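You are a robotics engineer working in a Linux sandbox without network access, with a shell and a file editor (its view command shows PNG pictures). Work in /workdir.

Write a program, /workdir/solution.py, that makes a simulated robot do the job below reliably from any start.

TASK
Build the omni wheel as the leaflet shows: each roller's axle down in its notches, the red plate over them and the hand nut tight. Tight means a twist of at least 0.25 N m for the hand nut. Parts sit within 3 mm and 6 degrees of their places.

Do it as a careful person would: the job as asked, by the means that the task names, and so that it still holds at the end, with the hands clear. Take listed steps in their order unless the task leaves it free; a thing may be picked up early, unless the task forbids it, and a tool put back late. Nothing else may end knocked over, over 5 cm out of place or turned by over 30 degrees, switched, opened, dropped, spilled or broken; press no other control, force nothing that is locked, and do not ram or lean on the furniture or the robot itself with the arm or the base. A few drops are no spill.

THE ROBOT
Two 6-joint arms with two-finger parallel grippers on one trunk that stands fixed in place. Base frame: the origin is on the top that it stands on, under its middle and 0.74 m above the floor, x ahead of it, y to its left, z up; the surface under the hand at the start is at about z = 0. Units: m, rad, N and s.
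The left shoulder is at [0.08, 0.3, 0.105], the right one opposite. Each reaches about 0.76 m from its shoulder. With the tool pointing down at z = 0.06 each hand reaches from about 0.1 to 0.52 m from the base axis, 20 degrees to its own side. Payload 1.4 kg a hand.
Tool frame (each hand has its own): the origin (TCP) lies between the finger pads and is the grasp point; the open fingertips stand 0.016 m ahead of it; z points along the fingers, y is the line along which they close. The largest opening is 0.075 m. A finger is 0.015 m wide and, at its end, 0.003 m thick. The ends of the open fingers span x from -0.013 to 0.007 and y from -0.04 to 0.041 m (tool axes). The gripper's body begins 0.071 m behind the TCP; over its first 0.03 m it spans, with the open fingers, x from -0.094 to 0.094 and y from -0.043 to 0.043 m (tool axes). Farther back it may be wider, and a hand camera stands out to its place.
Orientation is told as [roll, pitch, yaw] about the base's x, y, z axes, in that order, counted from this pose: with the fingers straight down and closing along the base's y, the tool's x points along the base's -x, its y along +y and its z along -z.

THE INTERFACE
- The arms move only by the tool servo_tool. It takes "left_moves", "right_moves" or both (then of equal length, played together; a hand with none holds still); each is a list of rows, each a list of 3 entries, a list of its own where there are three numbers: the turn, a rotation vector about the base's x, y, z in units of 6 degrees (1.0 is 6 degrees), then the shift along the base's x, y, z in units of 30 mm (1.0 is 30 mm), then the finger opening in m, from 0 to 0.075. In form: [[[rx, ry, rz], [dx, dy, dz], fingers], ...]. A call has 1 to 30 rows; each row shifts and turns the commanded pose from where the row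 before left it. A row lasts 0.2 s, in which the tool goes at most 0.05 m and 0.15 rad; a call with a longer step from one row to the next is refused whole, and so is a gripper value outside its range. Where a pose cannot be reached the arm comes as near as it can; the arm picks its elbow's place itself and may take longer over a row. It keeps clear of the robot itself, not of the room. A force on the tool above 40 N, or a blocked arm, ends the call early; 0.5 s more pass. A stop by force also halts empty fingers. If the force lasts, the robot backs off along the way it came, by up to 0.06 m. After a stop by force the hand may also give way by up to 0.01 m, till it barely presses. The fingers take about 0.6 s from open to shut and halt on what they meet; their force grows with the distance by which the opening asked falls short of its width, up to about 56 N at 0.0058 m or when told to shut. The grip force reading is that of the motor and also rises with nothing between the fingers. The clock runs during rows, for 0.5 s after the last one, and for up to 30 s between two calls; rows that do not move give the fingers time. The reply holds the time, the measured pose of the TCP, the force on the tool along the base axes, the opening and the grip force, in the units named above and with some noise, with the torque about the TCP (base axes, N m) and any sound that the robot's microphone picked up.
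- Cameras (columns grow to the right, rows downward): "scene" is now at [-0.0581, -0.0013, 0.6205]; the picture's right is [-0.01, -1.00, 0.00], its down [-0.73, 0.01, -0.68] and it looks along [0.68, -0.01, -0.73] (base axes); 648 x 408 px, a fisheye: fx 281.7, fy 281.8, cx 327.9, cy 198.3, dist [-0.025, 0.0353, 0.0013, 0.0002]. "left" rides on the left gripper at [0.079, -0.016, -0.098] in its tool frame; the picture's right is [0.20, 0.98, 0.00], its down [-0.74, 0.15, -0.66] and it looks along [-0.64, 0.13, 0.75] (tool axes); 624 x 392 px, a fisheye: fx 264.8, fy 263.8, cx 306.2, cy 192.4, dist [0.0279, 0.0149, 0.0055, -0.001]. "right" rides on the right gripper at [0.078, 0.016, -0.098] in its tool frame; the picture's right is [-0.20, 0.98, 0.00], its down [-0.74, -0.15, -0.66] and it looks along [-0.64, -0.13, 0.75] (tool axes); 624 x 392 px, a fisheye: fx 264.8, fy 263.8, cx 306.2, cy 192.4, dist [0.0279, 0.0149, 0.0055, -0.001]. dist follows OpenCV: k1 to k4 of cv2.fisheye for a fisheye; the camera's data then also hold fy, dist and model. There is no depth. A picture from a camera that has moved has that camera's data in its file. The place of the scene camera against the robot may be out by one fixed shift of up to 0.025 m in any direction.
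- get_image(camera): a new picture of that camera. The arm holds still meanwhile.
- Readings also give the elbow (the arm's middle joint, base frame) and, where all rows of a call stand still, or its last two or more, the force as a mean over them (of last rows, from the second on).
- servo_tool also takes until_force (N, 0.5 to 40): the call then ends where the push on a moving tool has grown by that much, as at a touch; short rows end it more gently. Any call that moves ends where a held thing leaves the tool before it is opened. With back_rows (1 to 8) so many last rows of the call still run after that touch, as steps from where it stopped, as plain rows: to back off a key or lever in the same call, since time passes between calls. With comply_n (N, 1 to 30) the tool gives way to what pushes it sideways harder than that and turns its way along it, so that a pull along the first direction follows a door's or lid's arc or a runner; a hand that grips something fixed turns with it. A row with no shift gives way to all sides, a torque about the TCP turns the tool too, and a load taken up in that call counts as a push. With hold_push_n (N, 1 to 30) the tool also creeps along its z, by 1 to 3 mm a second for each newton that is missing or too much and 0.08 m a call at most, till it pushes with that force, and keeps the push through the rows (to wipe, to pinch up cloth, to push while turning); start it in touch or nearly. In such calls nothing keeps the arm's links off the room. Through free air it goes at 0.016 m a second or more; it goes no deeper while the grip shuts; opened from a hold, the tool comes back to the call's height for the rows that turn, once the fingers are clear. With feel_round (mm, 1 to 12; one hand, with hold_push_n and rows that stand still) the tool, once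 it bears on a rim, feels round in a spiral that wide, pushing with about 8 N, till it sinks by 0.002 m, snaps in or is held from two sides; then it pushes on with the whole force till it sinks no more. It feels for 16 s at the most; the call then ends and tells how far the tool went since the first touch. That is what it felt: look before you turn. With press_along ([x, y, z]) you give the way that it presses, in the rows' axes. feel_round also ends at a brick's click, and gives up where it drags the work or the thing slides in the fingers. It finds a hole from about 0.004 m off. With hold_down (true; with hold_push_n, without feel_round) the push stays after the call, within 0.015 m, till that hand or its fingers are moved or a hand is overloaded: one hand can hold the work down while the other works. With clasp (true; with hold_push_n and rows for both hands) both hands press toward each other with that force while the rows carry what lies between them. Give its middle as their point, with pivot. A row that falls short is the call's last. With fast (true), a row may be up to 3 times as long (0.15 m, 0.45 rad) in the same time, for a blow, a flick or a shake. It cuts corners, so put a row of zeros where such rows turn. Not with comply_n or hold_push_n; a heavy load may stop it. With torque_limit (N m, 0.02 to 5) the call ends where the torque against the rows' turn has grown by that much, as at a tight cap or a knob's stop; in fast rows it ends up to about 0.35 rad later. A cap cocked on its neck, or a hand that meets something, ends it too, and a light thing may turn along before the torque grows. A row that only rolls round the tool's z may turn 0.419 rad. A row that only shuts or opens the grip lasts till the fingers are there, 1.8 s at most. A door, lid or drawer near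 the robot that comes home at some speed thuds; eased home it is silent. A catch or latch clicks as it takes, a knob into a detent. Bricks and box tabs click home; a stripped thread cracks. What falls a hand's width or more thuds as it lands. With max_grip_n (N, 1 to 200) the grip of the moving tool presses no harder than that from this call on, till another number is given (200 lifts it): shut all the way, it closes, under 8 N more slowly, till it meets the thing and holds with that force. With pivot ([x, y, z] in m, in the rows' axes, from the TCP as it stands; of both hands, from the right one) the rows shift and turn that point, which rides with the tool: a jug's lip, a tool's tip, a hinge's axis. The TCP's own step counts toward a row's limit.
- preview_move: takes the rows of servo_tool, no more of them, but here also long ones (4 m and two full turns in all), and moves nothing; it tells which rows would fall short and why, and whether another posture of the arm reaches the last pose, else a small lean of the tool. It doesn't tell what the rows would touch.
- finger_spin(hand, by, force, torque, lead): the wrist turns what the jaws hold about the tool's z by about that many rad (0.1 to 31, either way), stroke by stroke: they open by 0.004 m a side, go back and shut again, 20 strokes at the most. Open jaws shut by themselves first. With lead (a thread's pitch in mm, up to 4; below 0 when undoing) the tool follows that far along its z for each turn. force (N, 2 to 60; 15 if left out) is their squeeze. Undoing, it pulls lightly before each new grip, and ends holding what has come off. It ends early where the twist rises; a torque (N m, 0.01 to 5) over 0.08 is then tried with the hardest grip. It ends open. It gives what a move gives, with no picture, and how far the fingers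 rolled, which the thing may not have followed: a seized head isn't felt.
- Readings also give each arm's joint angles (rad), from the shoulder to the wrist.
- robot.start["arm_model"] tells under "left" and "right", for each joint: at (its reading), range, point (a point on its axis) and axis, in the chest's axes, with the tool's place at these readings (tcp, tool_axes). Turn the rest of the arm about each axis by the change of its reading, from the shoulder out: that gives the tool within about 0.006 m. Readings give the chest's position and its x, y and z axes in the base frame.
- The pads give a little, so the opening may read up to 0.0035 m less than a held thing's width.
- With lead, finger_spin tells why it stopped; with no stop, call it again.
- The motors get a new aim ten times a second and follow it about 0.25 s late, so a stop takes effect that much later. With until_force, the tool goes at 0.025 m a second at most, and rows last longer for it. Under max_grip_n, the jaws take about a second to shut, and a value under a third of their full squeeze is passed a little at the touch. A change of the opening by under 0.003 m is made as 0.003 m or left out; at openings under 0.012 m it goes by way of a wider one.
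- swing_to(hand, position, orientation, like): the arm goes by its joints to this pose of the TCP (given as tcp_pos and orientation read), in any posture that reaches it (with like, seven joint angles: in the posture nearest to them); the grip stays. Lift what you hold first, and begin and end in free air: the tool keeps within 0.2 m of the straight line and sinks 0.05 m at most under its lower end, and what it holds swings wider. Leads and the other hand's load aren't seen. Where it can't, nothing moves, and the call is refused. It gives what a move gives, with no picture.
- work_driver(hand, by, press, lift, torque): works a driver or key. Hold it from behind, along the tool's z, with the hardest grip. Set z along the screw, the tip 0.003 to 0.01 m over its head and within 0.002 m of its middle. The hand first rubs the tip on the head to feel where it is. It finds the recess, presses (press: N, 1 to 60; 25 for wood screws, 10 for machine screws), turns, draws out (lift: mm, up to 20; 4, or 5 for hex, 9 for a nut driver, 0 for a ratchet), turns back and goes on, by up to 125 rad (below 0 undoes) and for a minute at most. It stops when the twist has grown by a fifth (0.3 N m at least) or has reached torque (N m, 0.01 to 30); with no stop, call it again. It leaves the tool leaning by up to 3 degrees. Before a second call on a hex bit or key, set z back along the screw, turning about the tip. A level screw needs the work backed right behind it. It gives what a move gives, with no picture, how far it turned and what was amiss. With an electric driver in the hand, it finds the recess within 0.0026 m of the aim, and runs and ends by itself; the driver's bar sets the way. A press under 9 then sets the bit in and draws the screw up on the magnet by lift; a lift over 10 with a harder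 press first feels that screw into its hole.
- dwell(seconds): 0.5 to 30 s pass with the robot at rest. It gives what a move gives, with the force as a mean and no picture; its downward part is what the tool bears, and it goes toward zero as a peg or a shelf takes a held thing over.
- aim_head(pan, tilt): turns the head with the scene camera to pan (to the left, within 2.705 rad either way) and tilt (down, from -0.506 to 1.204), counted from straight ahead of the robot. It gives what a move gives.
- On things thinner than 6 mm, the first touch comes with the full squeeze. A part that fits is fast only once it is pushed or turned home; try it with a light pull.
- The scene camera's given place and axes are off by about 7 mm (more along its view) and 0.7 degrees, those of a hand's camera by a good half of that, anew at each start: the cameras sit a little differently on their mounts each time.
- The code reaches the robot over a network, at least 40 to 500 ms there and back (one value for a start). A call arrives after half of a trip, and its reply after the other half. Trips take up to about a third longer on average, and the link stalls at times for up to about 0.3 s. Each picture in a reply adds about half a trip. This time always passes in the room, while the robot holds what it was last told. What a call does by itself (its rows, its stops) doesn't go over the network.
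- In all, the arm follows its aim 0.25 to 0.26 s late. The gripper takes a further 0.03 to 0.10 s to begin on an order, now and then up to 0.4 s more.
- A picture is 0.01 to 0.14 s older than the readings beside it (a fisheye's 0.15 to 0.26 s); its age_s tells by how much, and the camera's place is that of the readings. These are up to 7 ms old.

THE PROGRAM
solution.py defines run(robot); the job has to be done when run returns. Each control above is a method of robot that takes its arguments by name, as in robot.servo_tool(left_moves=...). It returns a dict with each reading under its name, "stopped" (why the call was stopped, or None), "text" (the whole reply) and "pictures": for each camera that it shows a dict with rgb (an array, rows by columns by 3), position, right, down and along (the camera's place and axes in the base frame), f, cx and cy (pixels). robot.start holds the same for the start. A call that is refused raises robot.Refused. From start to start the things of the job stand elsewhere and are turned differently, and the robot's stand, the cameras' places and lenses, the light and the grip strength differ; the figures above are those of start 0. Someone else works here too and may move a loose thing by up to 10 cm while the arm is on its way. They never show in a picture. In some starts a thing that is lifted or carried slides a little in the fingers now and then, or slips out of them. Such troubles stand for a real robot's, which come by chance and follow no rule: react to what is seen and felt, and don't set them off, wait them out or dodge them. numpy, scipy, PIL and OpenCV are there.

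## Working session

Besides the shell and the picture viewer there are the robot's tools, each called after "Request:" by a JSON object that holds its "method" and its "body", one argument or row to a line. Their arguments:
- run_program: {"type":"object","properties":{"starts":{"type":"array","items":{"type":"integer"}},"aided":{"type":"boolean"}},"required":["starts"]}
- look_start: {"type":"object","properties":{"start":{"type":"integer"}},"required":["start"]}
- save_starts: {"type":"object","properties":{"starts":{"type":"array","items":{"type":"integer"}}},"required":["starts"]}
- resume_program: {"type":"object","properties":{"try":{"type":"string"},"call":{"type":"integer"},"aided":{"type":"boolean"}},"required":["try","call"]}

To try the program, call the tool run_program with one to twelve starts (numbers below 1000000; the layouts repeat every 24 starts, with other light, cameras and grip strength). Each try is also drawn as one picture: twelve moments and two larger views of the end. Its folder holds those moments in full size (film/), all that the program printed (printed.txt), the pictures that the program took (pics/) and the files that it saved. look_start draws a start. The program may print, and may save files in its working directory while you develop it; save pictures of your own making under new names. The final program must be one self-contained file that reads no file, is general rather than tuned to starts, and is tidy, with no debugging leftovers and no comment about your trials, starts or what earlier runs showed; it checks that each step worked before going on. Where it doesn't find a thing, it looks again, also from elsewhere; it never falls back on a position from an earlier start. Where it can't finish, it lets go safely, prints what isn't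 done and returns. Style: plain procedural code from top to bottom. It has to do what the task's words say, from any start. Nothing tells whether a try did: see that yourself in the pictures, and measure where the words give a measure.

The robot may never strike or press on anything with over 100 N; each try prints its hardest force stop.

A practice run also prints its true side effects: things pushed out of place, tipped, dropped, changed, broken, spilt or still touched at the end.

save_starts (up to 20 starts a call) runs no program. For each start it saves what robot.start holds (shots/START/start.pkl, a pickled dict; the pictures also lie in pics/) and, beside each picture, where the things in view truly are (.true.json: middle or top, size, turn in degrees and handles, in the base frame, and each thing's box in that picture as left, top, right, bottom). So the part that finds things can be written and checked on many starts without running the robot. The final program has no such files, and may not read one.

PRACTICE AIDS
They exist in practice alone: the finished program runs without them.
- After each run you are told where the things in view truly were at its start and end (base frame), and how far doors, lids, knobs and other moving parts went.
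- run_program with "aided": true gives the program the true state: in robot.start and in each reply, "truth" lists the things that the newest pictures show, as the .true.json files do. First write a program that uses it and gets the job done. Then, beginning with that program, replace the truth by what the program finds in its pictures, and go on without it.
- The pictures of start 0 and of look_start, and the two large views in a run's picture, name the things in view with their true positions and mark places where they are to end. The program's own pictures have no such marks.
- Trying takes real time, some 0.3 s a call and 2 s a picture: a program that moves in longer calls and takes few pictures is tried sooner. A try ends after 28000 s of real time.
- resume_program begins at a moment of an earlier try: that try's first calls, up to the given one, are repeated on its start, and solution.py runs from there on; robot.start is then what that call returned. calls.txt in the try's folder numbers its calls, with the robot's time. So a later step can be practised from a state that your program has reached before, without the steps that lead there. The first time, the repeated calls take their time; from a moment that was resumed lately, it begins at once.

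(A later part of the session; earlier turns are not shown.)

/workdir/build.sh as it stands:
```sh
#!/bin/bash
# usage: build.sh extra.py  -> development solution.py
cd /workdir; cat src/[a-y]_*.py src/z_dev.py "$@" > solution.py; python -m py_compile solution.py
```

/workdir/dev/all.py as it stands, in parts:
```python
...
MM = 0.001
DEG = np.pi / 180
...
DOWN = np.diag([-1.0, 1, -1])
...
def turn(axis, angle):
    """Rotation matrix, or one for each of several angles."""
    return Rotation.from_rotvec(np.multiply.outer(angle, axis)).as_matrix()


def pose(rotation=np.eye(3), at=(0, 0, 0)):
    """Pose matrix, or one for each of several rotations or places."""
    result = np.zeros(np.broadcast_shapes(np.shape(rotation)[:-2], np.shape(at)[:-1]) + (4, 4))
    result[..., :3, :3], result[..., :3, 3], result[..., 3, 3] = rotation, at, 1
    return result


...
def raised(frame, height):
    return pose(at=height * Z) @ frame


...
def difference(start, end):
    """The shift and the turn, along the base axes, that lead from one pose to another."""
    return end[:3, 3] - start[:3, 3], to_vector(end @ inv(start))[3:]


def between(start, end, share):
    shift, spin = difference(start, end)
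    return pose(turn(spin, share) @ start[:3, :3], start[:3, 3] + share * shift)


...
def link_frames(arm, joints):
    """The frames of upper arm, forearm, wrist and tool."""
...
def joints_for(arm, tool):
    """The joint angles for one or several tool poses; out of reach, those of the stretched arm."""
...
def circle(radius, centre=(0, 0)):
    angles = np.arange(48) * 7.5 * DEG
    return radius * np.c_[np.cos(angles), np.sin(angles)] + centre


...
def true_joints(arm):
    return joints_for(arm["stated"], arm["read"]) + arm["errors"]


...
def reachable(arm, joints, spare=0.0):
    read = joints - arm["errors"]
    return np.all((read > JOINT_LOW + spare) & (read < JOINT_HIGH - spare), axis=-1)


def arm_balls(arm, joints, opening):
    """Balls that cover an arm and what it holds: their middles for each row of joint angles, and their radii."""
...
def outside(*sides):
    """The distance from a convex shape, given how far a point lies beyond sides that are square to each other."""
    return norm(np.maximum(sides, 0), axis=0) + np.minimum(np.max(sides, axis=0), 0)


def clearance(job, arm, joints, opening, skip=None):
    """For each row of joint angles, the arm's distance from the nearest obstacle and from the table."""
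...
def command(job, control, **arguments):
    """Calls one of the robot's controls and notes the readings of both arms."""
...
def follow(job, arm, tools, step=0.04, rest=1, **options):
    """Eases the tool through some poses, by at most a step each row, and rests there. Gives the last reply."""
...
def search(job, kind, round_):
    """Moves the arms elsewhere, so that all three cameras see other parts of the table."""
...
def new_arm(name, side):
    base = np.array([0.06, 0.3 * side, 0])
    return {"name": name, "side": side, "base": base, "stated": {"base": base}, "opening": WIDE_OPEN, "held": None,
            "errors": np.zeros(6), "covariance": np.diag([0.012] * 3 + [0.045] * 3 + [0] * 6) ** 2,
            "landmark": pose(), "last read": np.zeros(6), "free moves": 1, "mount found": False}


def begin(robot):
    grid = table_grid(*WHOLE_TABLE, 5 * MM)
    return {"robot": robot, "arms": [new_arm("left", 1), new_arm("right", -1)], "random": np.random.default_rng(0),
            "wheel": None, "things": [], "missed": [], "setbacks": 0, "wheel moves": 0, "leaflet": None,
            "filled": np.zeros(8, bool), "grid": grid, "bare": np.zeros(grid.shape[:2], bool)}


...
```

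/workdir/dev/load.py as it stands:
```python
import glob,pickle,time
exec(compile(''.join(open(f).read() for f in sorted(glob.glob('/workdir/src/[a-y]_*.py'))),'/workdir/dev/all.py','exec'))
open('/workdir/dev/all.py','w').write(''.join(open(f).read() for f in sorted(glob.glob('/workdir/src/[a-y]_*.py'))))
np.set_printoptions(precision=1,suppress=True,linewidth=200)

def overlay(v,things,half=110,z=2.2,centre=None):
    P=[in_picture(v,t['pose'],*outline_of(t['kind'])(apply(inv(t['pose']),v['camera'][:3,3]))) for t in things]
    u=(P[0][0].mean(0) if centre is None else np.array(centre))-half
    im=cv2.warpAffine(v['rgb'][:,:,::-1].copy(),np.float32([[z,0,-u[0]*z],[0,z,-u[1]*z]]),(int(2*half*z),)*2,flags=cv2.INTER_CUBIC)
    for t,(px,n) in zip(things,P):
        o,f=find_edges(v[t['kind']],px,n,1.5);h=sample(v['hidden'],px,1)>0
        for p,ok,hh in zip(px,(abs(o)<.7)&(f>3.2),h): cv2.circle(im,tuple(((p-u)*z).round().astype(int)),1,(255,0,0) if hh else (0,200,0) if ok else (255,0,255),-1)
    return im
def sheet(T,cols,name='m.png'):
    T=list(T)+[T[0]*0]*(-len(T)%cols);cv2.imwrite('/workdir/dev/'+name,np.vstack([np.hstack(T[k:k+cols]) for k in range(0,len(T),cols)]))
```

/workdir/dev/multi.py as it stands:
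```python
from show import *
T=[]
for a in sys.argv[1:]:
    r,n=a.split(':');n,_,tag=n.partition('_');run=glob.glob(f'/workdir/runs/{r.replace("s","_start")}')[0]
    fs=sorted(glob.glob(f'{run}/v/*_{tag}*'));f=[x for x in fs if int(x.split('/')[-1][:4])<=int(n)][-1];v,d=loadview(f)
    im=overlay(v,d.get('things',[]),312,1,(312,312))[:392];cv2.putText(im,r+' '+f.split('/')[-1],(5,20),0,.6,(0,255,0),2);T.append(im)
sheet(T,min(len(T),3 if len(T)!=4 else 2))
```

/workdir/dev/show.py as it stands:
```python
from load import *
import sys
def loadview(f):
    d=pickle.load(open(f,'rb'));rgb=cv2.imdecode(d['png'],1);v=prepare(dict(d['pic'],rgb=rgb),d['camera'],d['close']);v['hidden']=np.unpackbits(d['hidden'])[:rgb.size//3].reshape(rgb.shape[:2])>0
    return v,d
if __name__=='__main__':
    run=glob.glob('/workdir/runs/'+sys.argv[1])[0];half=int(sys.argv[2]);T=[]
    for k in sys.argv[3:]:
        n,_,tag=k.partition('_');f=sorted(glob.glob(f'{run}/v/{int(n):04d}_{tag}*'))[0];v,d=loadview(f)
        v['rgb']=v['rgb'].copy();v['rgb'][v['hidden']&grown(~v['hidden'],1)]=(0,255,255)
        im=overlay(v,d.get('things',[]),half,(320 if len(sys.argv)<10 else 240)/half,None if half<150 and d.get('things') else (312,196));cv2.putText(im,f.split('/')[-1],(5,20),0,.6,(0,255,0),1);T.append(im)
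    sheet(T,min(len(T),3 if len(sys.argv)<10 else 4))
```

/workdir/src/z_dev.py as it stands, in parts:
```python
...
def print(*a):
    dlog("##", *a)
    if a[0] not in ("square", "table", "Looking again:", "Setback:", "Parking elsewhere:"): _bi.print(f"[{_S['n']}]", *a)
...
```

View /workdir/dev/m.png

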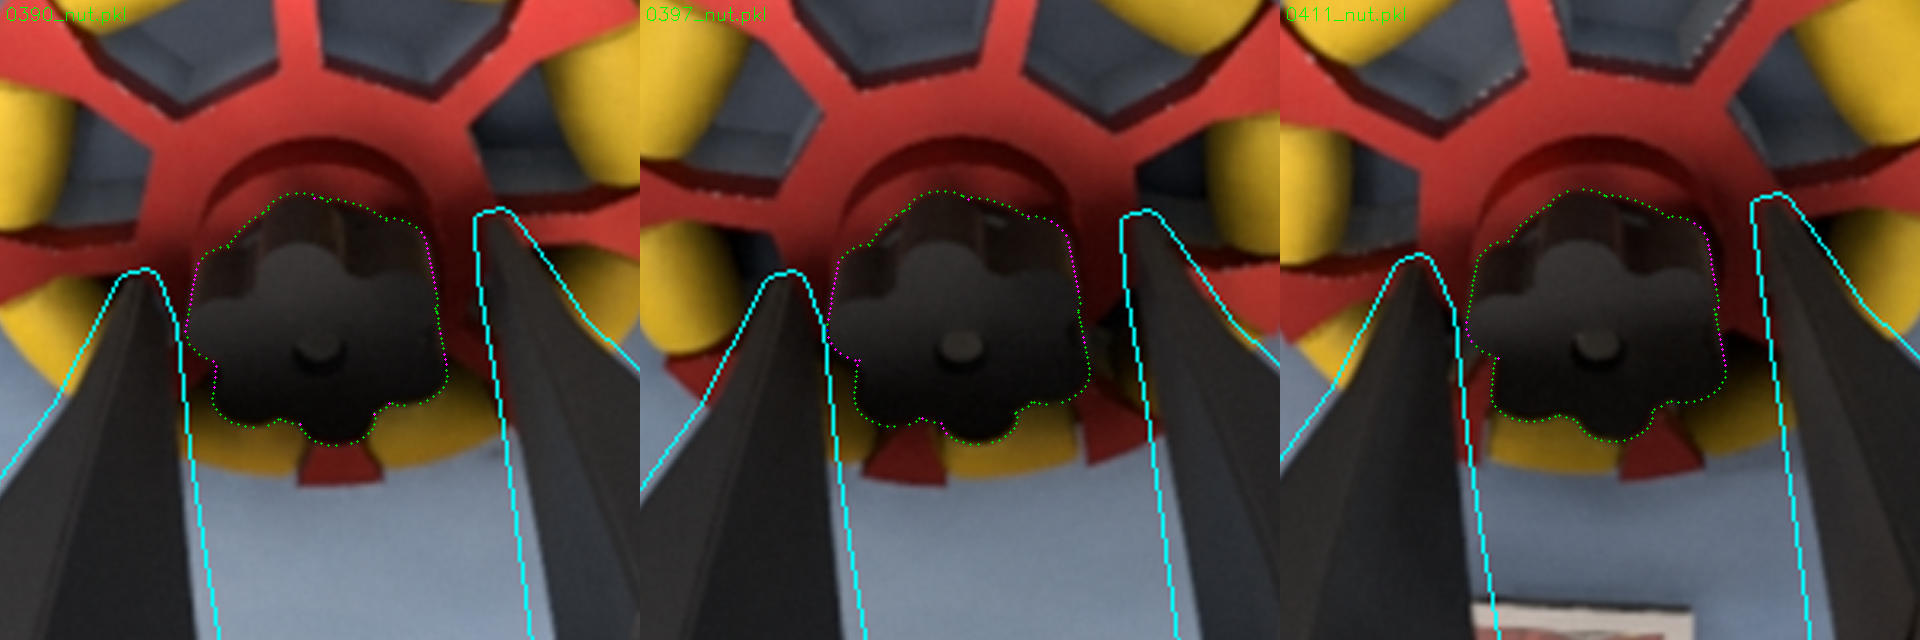

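```bash
cd /workdir/dev; ./L 023_start6 178 260 'seats\|survey\|lag' 175 | head -90
```

```text
[178] learn hub fit 0.99 seen 0.75 sur 0 miss [ 0.3 0. 0.1 0.1 -0.2 -0.1] err [-0.3 0.4 -0.2 2.2 -3. -2.5] at [ 368.2 -119.7 0.1 -0. -0. -1.6] ([0.365, -0.121, 0.026], -45.0, 
[178] held roller fit 0.81/1.00 seen 0.63 [-3. 0.4 9.8] axis [-57.2 -0.4 2.3] was [-4.1 0.2 11.2] at [ 406.6 -162.9 35.1] ([0.406, -0.163, 0.035], 45.0, 9)
[178] line 18.0 [-1.1 0. 2.3] [-1. -1. -0.]
[179] > servo r 16 [ 0.6 -0. -24.5] t 327.4 [ 402.9 -161. 24.2] F [1.7, 1.8, 3.3] Tz 0.0 w 0.0224 
[180] learn hub fit 0.93 seen 0.70 sur 6 miss [ 0.6 -0.7 -0.6 0.1 -0. -0.2] err [-0.1 0.2 -0. 2.1 -3. -2.9] at [ 368.4 -120.3 -0. -0. -0. -1.9] ([0.365, -0.121, 0.026], -45.0,
[180] line 0.0 [ 0.5 -0.4 -0.4] [-0.4 0.2 0.2]
[181] > servo r 3 [ 0.4 -0.1 4.9] t 329.1 [ 402.7 -161. 24.6] F [-1.7, 0.8, -1.3] Tz 0.01 w 0.0224 
[182] > servo r 2 [0. 0. 0.] t 330.4 [ 402.8 -161.3 24.5] F [-1.1, -0.3, -0.2] Tz -0.02 w 0.0306 
[183] > servo r 10 [-0.1 -0.5 50. ] t 333.0 [ 401.1 -162.8 69.6] F [-0.6, 0.9, -1.3] Tz 0.0 w 0.0306 
[184] learn hub fit 1.00 seen 0.75 sur 3 miss [ 0.1 -0.9 0.6 0.1 -0. -0. ] err [-0.2 0.4 -0.2 2. -3. -2.8] at [ 368.5 -120.4 0. -0. -0. -1.9] ([0.365, -0.121, 0.026], -45.0, 0
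[184] MARK roller 7 396
[186] > servo r 15 [ -98.3 -219.2 56.1] t 339.7 [ 307.7 -381.8 128.9] F [2.2, -0.2, 0.7] Tz 0.0 w 0.075 
[186] grasp left roller [-14.8 217.1 10.7 0. -0. 98.9] 3.0 [180. 0. 10.]
[186] ## Setback: the left arm finds no free way
[188] > servo l 4 [-0.4 0.8 -0.5] t 344.1 [ 16.6 547.2 90.9] F [1.5, 0.5, -0.2] Tz 0.01 w 0.075 
[189] > servo r 14 [ 62.5 246.6 -23.8] t 347.7 [ 365.8 -135.2 107.5] F [-3.2, -1.3, -0.3] Tz 0.06 w 0.075 
[190] learn hub fit 1.00 seen 0.79 sur 4 miss [ 0.3 1.5 0.7 -0.3 0.4 0.2] err [ 0.3 -0.4 0.2 2.3 -2.9 -3.9] at [ 368.8 -120.5 0.1 -0. -0. -2.3] ([0.365, -0.121, 0.026], -45.0,
[191] > servo r 30 [-41.4 33. -23. ] t 355.1 [ 325.3 -101.1 84.4] F [-3.0, -4.5, -1.5] Tz 0.03 w 0.075 
[192] > servo r 14 [-6.6 29.4 -7.1] t 358.6 [319.5 -73. 76.2] F [-0.3, -1.3, -0.2] Tz -0.01 w 0.075 
[193] learn hub fit 1.00 seen 0.85 sur 10 miss [-3.7 -3.2 1.2 1.1 -0.5 0.6] err [-0.7 0.1 -0.8 3. -2.8 -2.5] at [ 368.8 -120.2 0.1 0. 0. -1.8] ([0.365, -0.121, 0.026], -45.0, 
[193] room 0.31758362654748906 225.0
[193] MARK roller 7 424
[195] > servo r 30 [ -11.2 -305.3 49.3] t 367.7 [ 309.4 -378.4 124.8] F [2.3, -0.4, 1.7] Tz -0.04 w 0.075 
[196] > servo r 3 [-1.2 -2. 0.6] t 369.0 [ 308.2 -380.6 125.1] F [1.9, 0.2, 0.3] Tz 0.01 w 0.075 
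[196] grasp left roller [-14.9 217.2 10.6 0. -0. 99.3] 5.7 [180. 0. 10.]
[197] > servo l 30 [ 90. -396.8 28.4] t 377.1 [108.6 152.1 119.8] F [2.0, -0.2, 2.6] Tz -0.07 w 0.038 
[198] > servo l 21 [-121.3 66.1 -49.6] t 382.0 [-15.5 215. 69.5] F [-0.4, -0.3, -0.1] Tz -0.02 w 0.038 
[199] learn roller fit 0.96 seen 0.84 sur 896 miss [ -0.4 -21.5 0.6 1.2 -4. 0. ] err [-0.2 0. -0.1 -1.4 -0.9 0.5] at [ -6.5 217.6 12. 0.9 -0.7 95.9] ([-0.014, 0.216, 0.012], 9
[199] grasp left roller [ -6.5 217.6 12. 0.9 -0.7 95.9] 6.9 [180. 10. 0.]
[200] > servo l 6 [14.9 4.8 3.2] t 384.7 [ -0.9 222.4 71.4] F [1.0, -0.9, -0.2] Tz -0.02 w 0.038 
[201] learn roller fit 0.97 seen 1.00 sur 1 miss [ 0.4 -0.7 1.5 -4.4 -0.8 -0.3] err [-0.2 -0.2 -0.2 -1.7 -1.2 0.6] at [-10.2 217.4 12. 0.9 -0.8 95.9] ([-0.014, 0.216, 0.012], 
[202] > servo l 8 [ 2.7 0.1 -26.7] t 386.1 [ -0.7 222.1 71.3] F [-0.4, 0.7, -0.8] Tz -0.01 w 0.038 left hand out of reach, approached as far as the arm can: row 2 (row 2: the 
[203] > servo l 8 [ 3.3 -1.1 -25.8] t 387.2 [ -0.7 222. 71.3] F [-1.3, -0.2, -0.5] Tz 0.01 w 0.038 left hand out of reach, approached as far as the arm can: row 2 (row 2: the 
[204] > servo l 8 [ 3.3 -1. -25.8] t 388.4 [ -0.7 222. 71.3] F [-0.1, -0.6, 0.4] Tz 0.0 w 0.038 left hand out of reach, approached as far as the arm can: row 2 (row 2: the arm
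[205] > servo l 8 [ 3.3 -1. -25.8] t 389.4 [ -0.7 222. 71.3] F [-0.2, -0.3, 0.0] Tz 0.0 w 0.038 left hand out of reach, approached as far as the arm can: row 2 (row 2: the arm
[205] ## Setback: the left arm fell short by 26 mm
[206] > servo l 9 [-3.3 -1.1 40.1] t 391.9 [ -3.2 220.6 109.8] F [1.4, 0.2, -1.3] Tz 0.01 w 0.038 
[208] > servo l 30 [144.9 180.2 -17. ] t 402.2 [144.5 400.2 95.7] F [0.4, -1.9, 0.8] Tz 0.01 w 0.075 
[209] > servo l 14 [-127.9 136.2 -3.5] t 405.7 [ 13.7 534.5 90.7] F [1.4, -2.9, -0.3] Tz -0.02 w 0.075 
[210] > servo r 14 [ 58.9 245.7 -19.7] t 409.3 [ 363.2 -135.9 106.4] F [-2.2, -1.1, -1.2] Tz 0.03 w 0.075 
[211] learn hub fit 1.00 seen 0.78 sur 3 miss [ 1.6 1.4 0.5 -0.1 0.4 -0.2] err [ 0.1 -0.6 -0.6 3.3 -2.9 -2.8] at [ 368.9 -120.1 0. 0. 0. -1.5] ([0.365, -0.121, 0.026], -45.0, 
[212] > servo r 30 [-51.2 27.2 -18.4] t 416.7 [ 313.6 -106.5 90. ] F [0.2, -1.8, 0.8] Tz -0.02 w 0.075 
[213] > servo r 13 [ 2. 33.1 -11.5] t 419.9 [315.6 -74.4 78.4] F [0.4, 0.5, 0.7] Tz -0.04 w 0.075 
[214] learn hub fit 0.99 seen 0.84 sur 5 miss [-1.1 -1.9 0.7 0.8 -0.2 0.4] err [-0.5 0.1 -1.4 3.6 -2.8 -2.4] at [ 368.9 -119.9 0.1 0.1 0. -1.4] ([0.365, -0.121, 0.026], -45.0,
[214] room 0.3405053745073654 225.0
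[214] MARK roller 7 480
[216] > servo r 30 [ -8.6 -304.7 46.8] t 428.9 [ 308.1 -378.1 122.2] F [0.8, 0.4, -0.8] Tz 0.0 w 0.075 
[217] > servo r 3 [-1.1 -2.1 0.2] t 430.2 [ 307.4 -380. 122.6] F [1.4, -0.1, 1.2] Tz 0.06 w 0.075 
[217] grasp left roller [-14.8 217.6 10.7 0. -0. 100.1] 5.1 [180. 0. 10.]
[218] > servo l 30 [ 131.1 -332. 19.2] t 439.8 [144.9 204.8 108.5] F [2.3, 2.0, 3.2] Tz -0.02 w 0.038 
[219] > servo l 17 [-144.4 13.5 -39. ] t 443.1 [ 13.8 208.7 77.1] F [1.1, -0.4, 1.8] Tz -0.02 w 0.038 left hand out of reach, approached as far as the arm can: row 13 (row 13:
[220] > servo l 4 [-13.6 9.1 -6.6] t 444.0 [ 13.1 209.1 77.1] F [1.3, -1.2, 2.5] Tz -0.05 w 0.038 left hand out of reach, approached as far as the arm can: row 1 (row 1: the a
[221] > servo l 4 [-12.9 8.7 -6.6] t 444.9 [ 12.8 209.2 77.1] F [1.2, -1.2, 0.2] Tz -0.03 w 0.038 left hand out of reach, approached as far as the arm can: row 1 (row 1: the a
[222] > servo l 4 [-12.6 8.6 -6.6] t 445.8 [ 12.8 209.2 77.1] F [2.1, 0.1, 0.6] Tz -0.05 w 0.038 left hand out of reach, approached as far as the arm can: row 1 (row 1: the ar
[222] ## Setback: the left arm fell short by 17 mm
[223] > servo l 8 [ 0.6 -2.3 34. ] t 448.1 [ 14. 208.2 107.4] F [1.0, 1.1, -1.3] Tz -0.02 w 0.038 
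[225] > servo l 30 [143.7 220.2 19. ] t 458.3 [157. 424.5 127.7] F [-0.6, -4.5, -4.3] Tz 0.08 w 0.075 
[226] > servo l 17 [-144. 109.4 -38.1] t 462.4 [ 13.3 537.6 93.5] F [1.0, -0.5, -0.5] Tz 0.0 w 0.075 
[227] > servo r 14 [ 59.5 247. -17.1] t 465.9 [ 364.4 -135.4 104.2] F [-0.8, -1.0, -0.7] Tz 0.06 w 0.075 
[228] learn hub fit 0.99 seen 0.81 sur 2 miss [ 1. 1.1 0.2 -0.2 0.5 -0.2] err [ 0.2 -0.5 -1.3 3.8 -2.8 -2.7] at [ 368.9 -119.7 0. 0.1 0. -1.2] ([0.365, -0.121, 0.026], -45.0, 
[229] > servo r 30 [-51.7 27.6 -22.2] t 473.2 [ 314.7 -107. 84.7] F [0.1, 0.0, 1.2] Tz -0.04 w 0.075 
[230] > servo r 13 [ 2.1 31.7 -7.5] t 476.5 [316.9 -74.1 76.4] F [0.3, -2.5, -0.2] Tz -0.05 w 0.075 
[231] learn hub fit 1.00 seen 0.84 sur 4 miss [-1.2 -1.4 0.8 0.7 -0.1 0.3] err [-0.3 0. -2. 4.3 -2.8 -2.3] at [ 368.9 -119.6 0.1 0.1 0.1 -1.2] ([0.365, -0.121, 0.026], -45.0, 
[231] room 0.37363995810710404 225.0
[231] MARK roller 7 527
[233] > servo r 30 [ -9. -305.5 43.2] t 485.5 [ 309.1 -378.4 118.4] F [3.0, 1.5, 0.7] Tz -0.05 w 0.075 
[234] > servo r 3 [-1.1 -1.9 0.5] t 486.8 [ 308.1 -380.6 118.5] F [0.8, 0.0, -0.6] Tz 0.05 w 0.075 
[234] grasp left roller [-15. 217.2 10.7 0. -0. 100.7] 7.1 [180. 10. 0.]
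[235] > servo l 30 [ 68.6 -400.7 23. ] t 495.6 [ 84.5 135.8 115.9] F [1.4, 2.0, -1.5] Tz 0.0 w 0.038 
[236] > servo l 14 [-86.8 83.6 -42.5] t 499.1 [ -5.6 219.3 72.1] F [2.1, 0.3, 0.3] Tz 0.0 w 0.038 
[237] learn roller fit 0.97 seen 1.00 sur 0 miss [ 1. -0. 0.9 1.5 -0.6 0.7] err [-0.1 -0.2 -0.2 -1.7 -1.2 0.7] at [ -9.8 217.4 12. 0.9 -0.8 96.2] ([-0.014, 0.216, 0.012], 99.0
[237] grasp left roller [ -9.8 217.4 12. 0.9 -0.8 96.2] 7.2 [180. 10. 0.]
[238] > servo l 4 [5.3 0.8 1.9] t 501.0 [ -1. 221.6 73.4] F [0.4, 0.8, -0.1] Tz 0.02 w 0.038 
[239] learn roller fit 0.96 seen 1.00 sur 0 miss [ 0.2 0.2 0.7 -1.2 0.8 -0.5] err [-0.1 -0.3 -0.2 -1.7 -1.2 0.7] at [-10.2 217.4 12. 0.8 -0.8 96.1] ([-0.014, 0.216, 0.012], 99
[240] > servo l 8 [ 2.6 0.6 -27.6] t 502.6 [ -1. 220.8 72.6] F [0.0, 0.5, 1.8] Tz -0.01 w 0.038 left hand out of reach, approached as far as the arm can: row 3 (row 3: the arm
[241] > servo l 8 [ 3.6 0.7 -26.6] t 503.7 [ -1. 220.9 72.6] F [-0.5, 1.1, 1.6] Tz 0.02 w 0.038 left hand out of reach, approached as far as the arm can: row 2 (row 2: the arm
[242] > servo l 8 [ 3.6 0.6 -26.6] t 504.8 [ -1. 220.9 72.6] F [-0.8, -0.1, 1.1] Tz 0.03 w 0.038 left hand out of reach, approached as far as the arm can: row 2 (row 2: the ar
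[243] > servo l 8 [ 3.6 0.6 -26.6] t 505.9 [ -1. 220.9 72.6] F [-1.4, 0.7, 1.8] Tz 0.04 w 0.038 left hand out of reach, approached as far as the arm can: row 2 (row 2: the arm
[243] ## Setback: the left arm fell short by 27 mm
[244] > servo l 9 [-3.5 -1.2 39.4] t 508.4 [ -3.1 220.5 109.1] F [0.8, 0.9, -0.7] Tz -0.04 w 0.038 
[246] > servo l 30 [309. 64.1 178.2] t 519.7 [303.4 284.8 288.6] F [-1.4, -1.4, -4.8] Tz -0.02 w 0.075 
[247] > servo l 26 [-291.6 252.9 -199.1] t 525.6 [ 14.7 536.6 90.4] F [0.5, -1.9, -0.9] Tz 0.0 w 0.075 
[248] > servo r 14 [ 59.9 248.5 -13.9] t 529.2 [ 365.4 -132. 108. ] F [1.4, 0.0, 1.1] Tz 0.05 w 0.075 
[249] learn hub fit 1.00 seen 0.81 sur 2 miss [ 0.4 0.6 0.4 -0.2 0.5 -0.2] err [ 0.2 -0.6 -1.9 4.4 -2.8 -2.5] at [ 368.9 -119.6 0.1 0.1 0.1 -1.1] ([0.365, -0.121, 0.026], -45.
[250] > servo r 30 [-49. 23.6 -21.7] t 536.6 [ 315.6 -109. 85.4] F [0.5, -1.0, 0.4] Tz -0.04 w 0.075 
[251] > servo r 13 [-1.6 34.5 -8. ] t 539.9 [315.1 -75.2 77.1] F [0.2, -0.5, -0.3] Tz -0.04 w 0.075 
[252] learn hub fit 0.99 seen 0.84 sur 3 miss [-0.5 -0.5 0.5 0.7 0. 0.3] err [-0.1 -0.1 -2.4 4.7 -2.8 -2.4] at [ 368.9 -119.6 0.1 0.1 0.1 -1.1] ([0.365, -0.121, 0.026], -45.0,
[252] room 0.39541616465504514 225.0
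[252] MARK roller 7 587
[253] grasp right roller [-15. 217.2 10.7 0. -0. 100.5] 15.0 [ 30. 0. -38.]
```

```bash
cd /workdir/dev; grep -h 'out of reach,' ../runs/02[23]*/dbg.txt | sed 's/.*hand out of reach/oor/; s/[0-9.]\+/N/g' | sort | uniq -c | sort -rn | head -6 | cut -c1-400;  ./L 023_start6 253 345 'seats\|survey\|lag\|  > \|learn hub\|room\|MARK' 150; python multi.py 023s6:201_l 023s6:320_l 023s4:348 023s4:365
```

```text
     34 oor, approached as far as the arm can: row N (row N: the arm would meet the robot's body; short by N m and N rad)
      1 oor, approached as far as the arm can: row N (row N: joint N at its end (N is at the shoulder); short by N m and N rad)
[253] grasp right roller [-15. 217.2 10.7 0. -0. 100.5] 15.0 [ 30. 0. -38.]
[257] ## Setback: the right arm fell short by 9 mm
[267] grasp left roller [-16.8 216.6 10.7 0. -0. 96.6] 12.7 [180. 10. 0.]
[270] learn roller fit 0.97 seen 1.00 sur 3 miss [-0.7 1.9 -0.2 1.5 -0.9 -1.3] err [-0. -0.3 -0.1 -1.5 -1.3 0.7] at [ -9.2 217.7 12. 1.1 -0.9 95.9] ([
[270] grasp left roller [ -9.2 217.7 12. 1.1 -0.9 95.9] 16.5 [180. 10. 0.]
[273] learn roller fit 0.94 seen 1.00 sur 1 miss [ 0.1 0.1 1.1 -0.1 -3.2 0.5] err [-0.1 -0.3 -0.1 -1.4 -1.2 0.8] at [ -8.7 217.7 12. 1.4 -1.2 96. ] ([
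[277] ## Setback: the left arm fell short by 26 mm
[289] grasp left roller [-16.8 216.4 10.7 0. -0. 97.6] 13.8 [180. 10. 0.]
[293] learn roller fit 0.98 seen 1.00 sur 1 miss [-0.1 0. 0.4 -3. -3.3 0.2] err [-0.1 -0.3 -0.1 -1.5 -1.3 1. ] at [ -9.8 217.6 12. 1.6 -1.5 96.2] ([-0
[293] grasp left roller [ -9.8 217.6 12. 1.6 -1.5 96.2] 10.5 [180. 10. 0.]
[295] learn roller fit 0.95 seen 1.00 sur 1 miss [ 0.7 -0.1 0.2 -1.2 -2.6 -0. ] err [-0. -0.3 -0.1 -1.6 -1.3 1.1] at [-10.5 217.6 12. 1.8 -1.7 96.4] (
[299] ## Setback: the left arm fell short by 26 mm
[311] grasp left roller [-16.8 216.1 10.7 0. -0. 99.1] 16.5 [180. 0. 0.]
[316] ## Setback: the left arm fell short by 9 mm
[326] grasp right roller [-16.6 216.1 10.7 0. -0. 99.1] 16.9 [-105.2 19.3 5.4]
[329] learn roller fit 1.00 seen 1.00 sur 12267 miss [ 6. -7. 7.2 1.6 0.9 -0. ] err [ 0.3 0. -1. 3.6 -2.7 -1.8] at [-15.4 216.5 17.2 -0.1 0.1 96.1] ([
[329] grasp right roller [-15.4 216.5 17.2 -0.1 0.1 96.1] 16.4 [-102.4 19.4 5.3]
[331] learn roller fit 0.98 seen 1.00 sur 8 miss [-0. -3. 0.3 -4.8 -2.8 1.9] err [ 0.4 0.2 -1.1 3.5 -2.5 -2. ] at [-15. 215.9 16.7 -0. -0.1 96.8] ([-0
[338] learn roller fit 0.96 seen 1.00 sur 4 miss [ 2.1 -3. -1.3 0.5 4.2 -3.8] err [ 0.5 0.1 -1. 3.4 -2.3 -1.8] at [-15.1 216. 16.9 -0.1 -0. 96.1] ([-0
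[339] grasp right roller [-15.1 216. 16.9 -0.1 -0. 96.1] 16.3 [-102.6 19.3 5.5]
[341] learn roller fit 0.98 seen 1.00 sur 3 miss [-0.7 2.1 0.7 0.1 3. -2. ] err [ 0.4 -0.1 -0.9 3.4 -2.3 -1.6] at [-15.5 216.2 17.7 -0.2 0.1 95.7] ([-
```

View /workdir/dev/m.png

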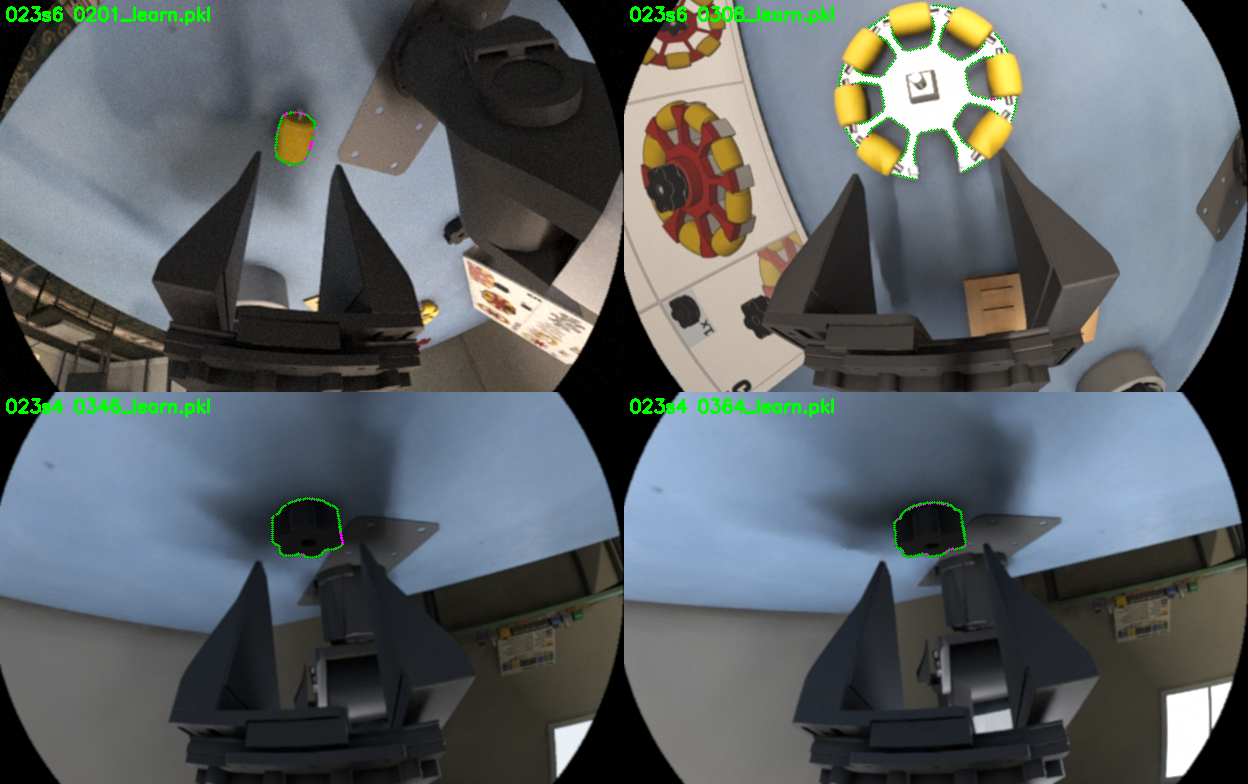

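```bash
cd /workdir; cat > dev/x_prev.py <<'E'
def run(robot):
    job = begin(robot); command(job, "dwell", seconds=0.5)
    for a in job["arms"]:
        a["opening"] = 0.038
    arm = job["arms"][0]
    def ask(arm, tool, n=12):
        js = np.linspace(true_joints(arm), joints_for(arm, raised(tool, 0.12)), n)
        aims = [arm["aim"], *link_frames(arm, js[1:])[-1], raised(tool, .05), tool]
        rows = [[(spin / (6 * DEG)).tolist(), (shift / (30 * MM)).tolist(), arm["opening"]] for shift, spin in map(difference, aims, aims[1:])]
        t = _tm.time(); r = robot.preview_move(**{arm["name"] + "_moves": rows}); return r, _tm.time() - t
    for yaw, p in [(99, 0), (-81, 0), (-81, 10), (-81, -20)]:
        r, t = ask(arm, pose(turn(Z, yaw * DEG) @ turn(Y, p * DEG) @ DOWN, (-0.012, 0.217, 0.02)))
        print(round(t, 2), list(r), r["text"][:700])
    r, t = ask(arm, pose(DOWN, (0.3, 0.217, 0.02))); print(round(t, 2), r["text"][:500])
    r, t = ask(arm, pose(DOWN, (0.3, 0.217, 0.02)), 2); print(round(t, 2), r["text"][:500], r.get("time"))
E
./build.sh dev/x_prev.py
```

```text
(no output)
```

Request:
{"method": "run_program", "body": {
  "starts": [6],
  "aided": true
}}

```text
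start 6: the program ran to its end; ended at 2 s after 7 calls; force stops 0; side effects: none; picture: runs/024_start6/film.png
truly, at the start (base frame, m): omni wheel hub middle [0.365, -0.12, 0.026], turned -45.0 degrees; rubber roller middle [0.184, -0.134, 0.012], turned 27.0 degrees; rubber roller middle [0.296, -0.027, 0.012], turned 17.0 degrees; rubber roller middle [-0.014, 0.216, 0.012], turned 99.0 degrees; rubber roller middle [0.105, 0.069, 0.012], turned 173.0 degrees; rubber roller middle [0.441, -0.225, 0.012], turned -99.0 degrees; rubber roller middle [0.595, -0.332, 0.012], turned 6.0 degrees; rubber roller middle [0.301, -0.331, 0.012], turned -146.0 degrees; rubber roller middle [0.233, -0.184, 0.012], turned -117.0 degrees; clamp plate middle [0.674, -0.438, 0.009], turned 121.0 degrees; hand nut middle [0.224, 0.155, 0.009], turned 124.0 degrees; roller rack middle [0.473, -0.326, 0.004], turned -45.0 degrees; leaflet middle [0.531, 0.063, 0.133], turned -34.0 degrees; roller rack middle [0.169, -0.022, 0.004], turned -45.0 degrees
truly, at the end (base frame, m): omni wheel hub middle [0.365, -0.12, 0.026], turned -45.0 degrees; rubber roller middle [0.184, -0.134, 0.012], turned 27.0 degrees; rubber roller middle [0.296, -0.027, 0.012], turned 17.0 degrees; rubber roller middle [-0.014, 0.216, 0.012], turned 99.0 degrees; rubber roller middle [0.105, 0.069, 0.012], turned 173.0 degrees; rubber roller middle [0.441, -0.225, 0.012], turned -99.0 degrees; rubber roller middle [0.595, -0.332, 0.012], turned 6.0 degrees; rubber roller middle [0.301, -0.331, 0.012], turned -146.0 degrees; rubber roller middle [0.233, -0.184, 0.012], turned -117.0 degrees; clamp plate middle [0.674, -0.438, 0.009], turned 121.0 degrees; hand nut middle [0.224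, 0.155, 0.009], turned 124.0 degrees; roller rack middle [0.473, -0.326, 0.004], turned -45.0 degrees; leaflet middle [0.531, 0.063, 0.133], turned -34.0 degrees; roller rack middle [0.169, -0.022, 0.004], turned -45.0 degrees
[0] 0.33 ['stopped', 'text', 'left hand would fall short', 'truth', 'pictures'] left hand would fall short: row 7, 8, 9, 10, 11, 12, 13 (row 7: joint 4 at its end (1 is at the shoulder); short by 0.011 m and 0.14 rad; no clear posture reaches the last pose from here)
[0] 0.25 ['stopped', 'text', 'left hand would fall short', 'truth', 'pictures'] left hand would fall short: row 12, 13 (row 12: the arm would meet the robot's body; short by 0.004 m and 0.0 rad; no clear posture reaches the last pose from here)
[0] 0.2 ['stopped', 'text', 'left hand would fall short', 'truth', 'pictures'] left hand would fall short: row 11, 12, 13 (row 11: joint 4 at its end (1 is at the shoulder); short by 0.019 m and 0.087 rad; no clear posture reaches the last pose from here)
[0] 0.24 ['stopped', 'text', 'left hand would fall short', 'truth', 'pictures'] left hand would fall short: row 12, 13 (row 12: the arm would meet the robot's body; short by 0.018 m and 0.0 rad; no clear posture reaches the last pose from here)
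[0] 0.14 every row is in reach
[0] 0.14 every row is in reach None
```

```bash
cd /workdir; cat > dev/x_prev.py <<'E'
import re
def run(robot):
    job = begin(robot); command(job, "dwell", seconds=0.5); rng = np.random.default_rng(1)
    L, R = job["arms"]; out = []
    def ask(arm, tools, opening):
        js = np.linspace(true_joints(arm), joints_for(arm, tools[0]), 10)
        aims = [arm["aim"], *link_frames(arm, js[1:])[-1], *tools[1:]]
        rows = [[(spin / (6 * DEG)).tolist(), (shift / (30 * MM)).tolist(), opening] for shift, spin in map(difference, aims, aims[1:])]
        r = robot.preview_move(**{arm["name"] + "_moves": rows})
        out.append((arm["name"], opening, np.array(aims), r["text"], true_joints(L if arm is R else R)))
    def tries(arm, centre, n, far):
        k = 0
        while k < n:
            b = rng.uniform(-np.pi, np.pi); Rm = turn(Z, rng.uniform(0, 2 * np.pi)) @ turn(Y, rng.uniform(-50, 25) * DEG) @ DOWN
            tools = pose(Rm, centre + np.outer(np.linspace(far, 0.05, 20), turn(Z, b) @ X) + rng.choice([0.02, 0.02, 0.07]) * Z)
            ok = reachable(arm, joints_for(arm, tools), 0.03); ok[1:] &= abs(np.diff(joints_for(arm, tools), axis=0)).max(1) < .3
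            m = int(np.argmin(np.r_[ok, False]))
            if m > 13: ask(arm, tools[:m], float(rng.choice([0.0, 0.038, 0.056]))); k += 1
    tries(L, L["base"], 400, 0.24)
    js = np.linspace(true_joints(L), joints_for(L, pose(turn(Z, 70 * DEG), L["base"]) @ pose(DOWN, (0.25, 0, 0.13))), 20)
    follow(job, L, link_frames(L, js[1:])[-1])
    tries(R, L["base"], 250, 0.22)
    tries(R, np.zeros(3), 400, 0.22)
    _pk.dump(out, open("prev.pkl", "wb"))
E
./build.sh dev/x_prev.py
```

```text
(no output)
```

Request:
{"method": "run_program", "body": {
  "starts": [8],
  "aided": true
}}

```text
start 8: the program ran to its end; ended at 308 s after 1052 calls; force stops 0; side effects: none; picture: runs/025_start8/film.png
truly, at the start (base frame, m): omni wheel hub middle [0.335, -0.166, 0.026], turned 85.0 degrees; rubber roller middle [0.147, -0.061, 0.012], turned 4.0 degrees; rubber roller middle [0.359, 0.165, 0.012], turned 117.0 degrees; rubber roller middle [0.349, -0.271, 0.012], turned -12.0 degrees; rubber roller middle [0.359, -0.04, 0.012], turned 38.0 degrees; rubber roller middle [0.196, -0.303, 0.012], turned -163.0 degrees; rubber roller middle [0.091, -0.496, 0.012], turned -56.0 degrees; rubber roller middle [0.213, -0.2, 0.012], turned -87.0 degrees; rubber roller middle [0.416, -0.439, 0.012], turned 26.0 degrees; clamp plate middle [0.194, -0.599, 0.009], turned 178.0 degrees; hand nut middle [0.376, 0.088, 0.009], turned -30.0 degrees; roller rack middle [0.246, -0.425, 0.004], turned -66.0 degrees; leaflet middle [0.555, -0.116, 0.133], turned -79.0 degrees; roller rack middle [0.254, 0.015, 0.004], turned -90.0 degrees
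truly, at the end (base frame, m): omni wheel hub middle [0.335, -0.166, 0.026], turned 85.0 degrees; rubber roller middle [0.147, -0.061, 0.012], turned 4.0 degrees; rubber roller middle [0.359, 0.165, 0.012], turned 117.0 degrees; rubber roller middle [0.349, -0.271, 0.012], turned -12.0 degrees; rubber roller middle [0.359, -0.04, 0.012], turned 38.0 degrees; rubber roller middle [0.196, -0.303, 0.012], turned -163.0 degrees; rubber roller middle [0.091, -0.496, 0.012], turned -56.0 degrees; rubber roller middle [0.213, -0.2, 0.012], turned -87.0 degrees; rubber roller middle [0.416, -0.439, 0.012], turned 26.0 degrees; clamp plate middle [0.194, -0.599, 0.009], turned 178.0 degrees; hand nut middle [0.376, 0.088, 0.009], turned -30.0 degrees; roller rack middle [0.246, -0.425, 0.004], turned -66.0 degrees; leaflet middle [0.555, -0.116, 0.133], turned -79.0 degrees; roller rack middle [0.254, 0.015, 0.004], turned -90.0 degrees
```

```bash
cd /workdir/dev; ../build.sh; cat > t_body.py <<'E'
from load import *
import re,collections
D=pickle.load(open('/workdir/runs/025_start8/prev.pkl','rb'))
arms={'left':new_arm('left',1),'right':new_arm('right',-1)}
B=[[],[],[]];cnt=collections.Counter()
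for k,(n,op,aims,text,oj) in enumerate(D):
    g=0 if k<400 else 1 if k<650 else 2
    m=re.search(r'\(row (\d+): (.*?); short by ([\d.]+) m',text)
    cnt[g,m and m[2][:30]]+=1
    if m and 'body' in m[2] and int(m[1])>9:
        r=int(m[1]);s=norm(difference(aims[r-1],aims[r])[0])
        T=between(aims[r],aims[r-1],min(float(m[3])/s,1));B[g].append((n,op,T,oj))
if __name__=='__main__':
  print(cnt)
  im=np.full((700,1500,3),255,np.uint8)
  for g in range(3):
    c=arms['left']['base'] if g<2 else np.zeros(3);G=[]
    for n,op,T,oj in B[g]:
        a=arms[n];mid,rad=arm_balls(a,joints_for(a,T),op)
        o=dict(arms['right' if n=='left' else 'left'],width=.075);o['read']=link_frames(o,oj)[-1]
        job=dict(arms=[a,o],things=[],wheel=None,leaflet=pose(at=(5,5,0)),edges=(np.array([X]),[9]))
        G.append(clearance(job,a,joints_for(a,T)[None],op)[0][0]*1000)
        # where the body's axis lies in the tool's level frame
        yaw=np.arctan2(-T[0,1],T[1,1]);p=turn(Z,-yaw)@(c-T[:3,3]);pitch=np.arcsin(-(turn(Z,-yaw)@T[:3,2])[0])/DEG
        col=(0,0,255) if pitch>10 else (0,160,0) if pitch>-10 else (255,0,0) if pitch>-30 else (0,0,0)
        cv2.circle(im,(int(250+500*g+p[1]*1500),int(350-p[0]*1500)),3,col,-1 if T[2,3]<.05 else 1)
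    cv2.circle(im,(250+500*g,350),150,(200,200,200),1);cv2.circle(im,(250+500*g,350),3,(0,0,0),1)
    print(g,len(G),np.percentile(G,[0,5,25,50,75,95,100]))
  cv2.imwrite('m.png',im)
E
python t_body.py
```

```text
Counter({(0, "the arm would meet the robot's"): 400, (2, "the arm would meet the robot's"): 390, (1, "the arm would meet the robot's"): 218, (1, 'the arm would meet the other a'): 29, (2, None): 9, (1, None): 3, (2, 'the arm would meet the other a'): 1})
0 317 [-33.2 -22.4 -14.2  -1.9   6.9  36.   46. ]
1 87 [-20.2  -8.7   7.7  18.9  29.1  34.3  40.3]
2 150 [-30.7 -25.7 -17.1  -7.    0.8   9.8  13.9]
```

View /workdir/dev/m.png

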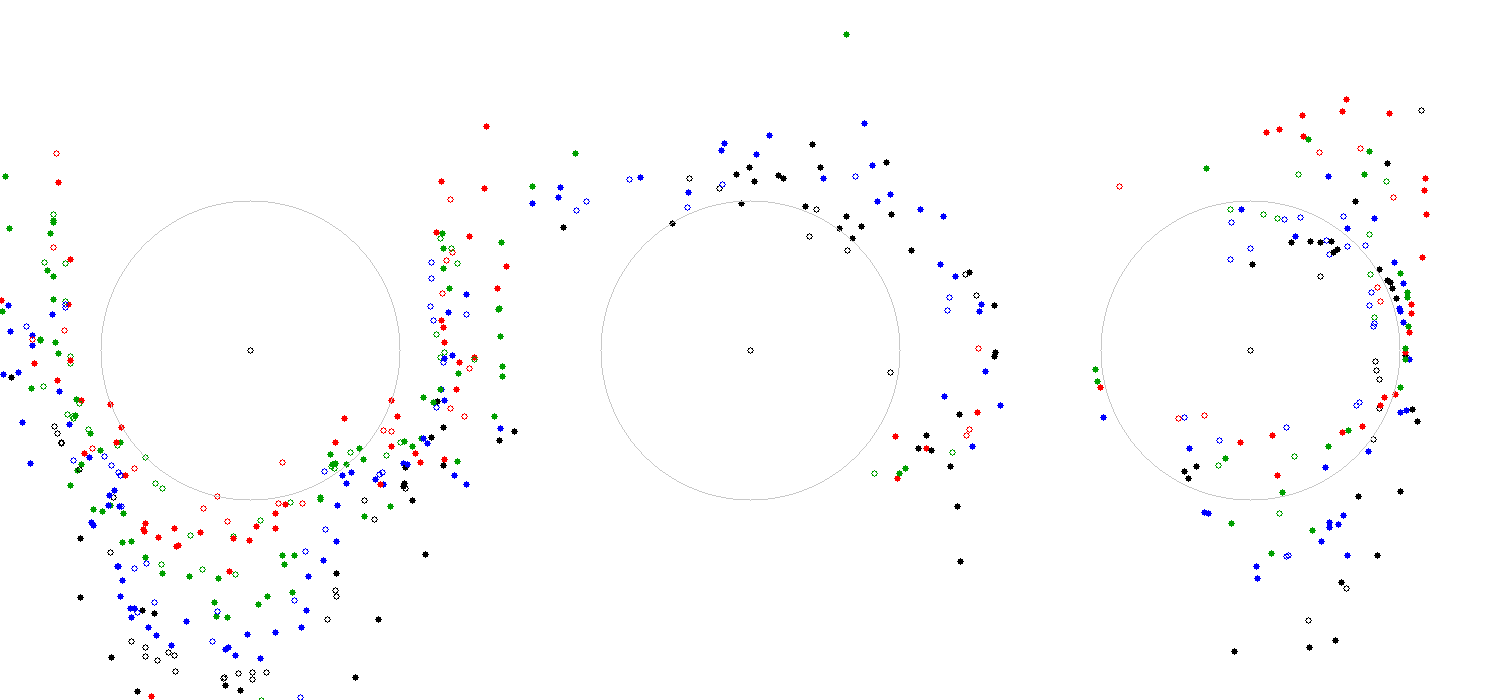

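```bash
cd /workdir/dev; cat > t_body2.py <<'E'
from t_body import *
from scipy.optimize import least_squares
P=[]
for g in range(3):
    M=[];J=[];TT=[]
    for n,op,T,oj in B[g]:
        a=arms[n];j=joints_for(a,T);mid,rad=arm_balls(a,j,op);M.append(mid-(arms['left']['base'] if g<2 else 0));J.append(j[0] if g==0 else oj[0]);TT.append(T)
    P.append((np.array(M)*1000,np.array(J),np.array(TT)))
rad=rad*1000
def cyl(M,cx,cy,r,h): return outside(np.hypot(M[...,0]-cx,M[...,1]-cy)-r,M[...,2]-h)
def res(p,gs=(0,1)):
    out=[]
    for g in gs:
        M,J,_=P[g]
        d=np.minimum(cyl(M,p[0]*np.cos(J)[:,None],p[0]*np.sin(J)[:,None],p[1],p[2]),outside(abs(M[...,0])-p[3],abs(M[...,1])-p[4],M[...,2]-p[5])-p[6])
        out.append((d-rad).min(1))
    return np.concatenate(out)
for p0 in ([10,70,150,36,100,60,15],[10,70,150,36,100,20,15],[0,60,200,36,100,80,5]):
    r=least_squares(res,p0,loss='soft_l1',f_scale=5,diff_step=.03);print(r.x,round(r.cost),[np.percentile(res(r.x,[g]),[0,5,25,50,75,95,100]) for g in (0,1)])
im=np.full((700,1500,3),255,np.uint8)
for g in range(3):
    M,J,TT=P[g]
    for m in M:
        for b,rr in zip(m,rad):
            if b[2]-rr<75: cv2.circle(im,(int(250+500*g-b[1]*1.5),int(175-b[0]*1.5)),int(rr*1.5),(200,120,120) if b[2]>25 else (0,0,200),1)
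    for m,j in zip(M,J):
        for b,rr in zip(m@turn(Z,j*(g<2)),rad):
            if 75<b[2]<200: cv2.circle(im,(int(250+500*g-b[1]*1.5),int(560-b[0]*1.5)),int(rr*1.5),(120,200,120),1) if norm(b[:2])<130 else 0
    for y in (175,560): cv2.circle(im,(250+500*g,y),75,(0,0,0),1)
cv2.imwrite('m.png',im)
E
python t_body2.py
```

```text
[  4.2  28.2 197.8 113.3 183.4 151.3 -76.2] 5193 [array([-22.2,  -7.7,  -2.6,  -1. ,   2.1,   7.2,  20.9]), array([-20.2, -10.4,  -1.7,   4.1,  10.8,  19.8,  30.4])]
[  4.2  28.2 197.8 119.4 189.6 157.6 -82.4] 5196 [array([-22.1,  -7.9,  -2.5,  -1. ,   2.1,   7.2,  20.9]), array([-20.2, -10.4,  -1.6,   4.1,  10.6,  19.7,  30.4])]
[ 15.8  39.2 197.4  83.3 157.8 124.1 -48.8] 5712 [array([-29. , -17.3,  -2.1,  -1. ,   1.6,   6. ,  11.9]), array([-19.4, -11.7,  -1.4,   4.9,  11.4,  19.3,  28.7])]
```

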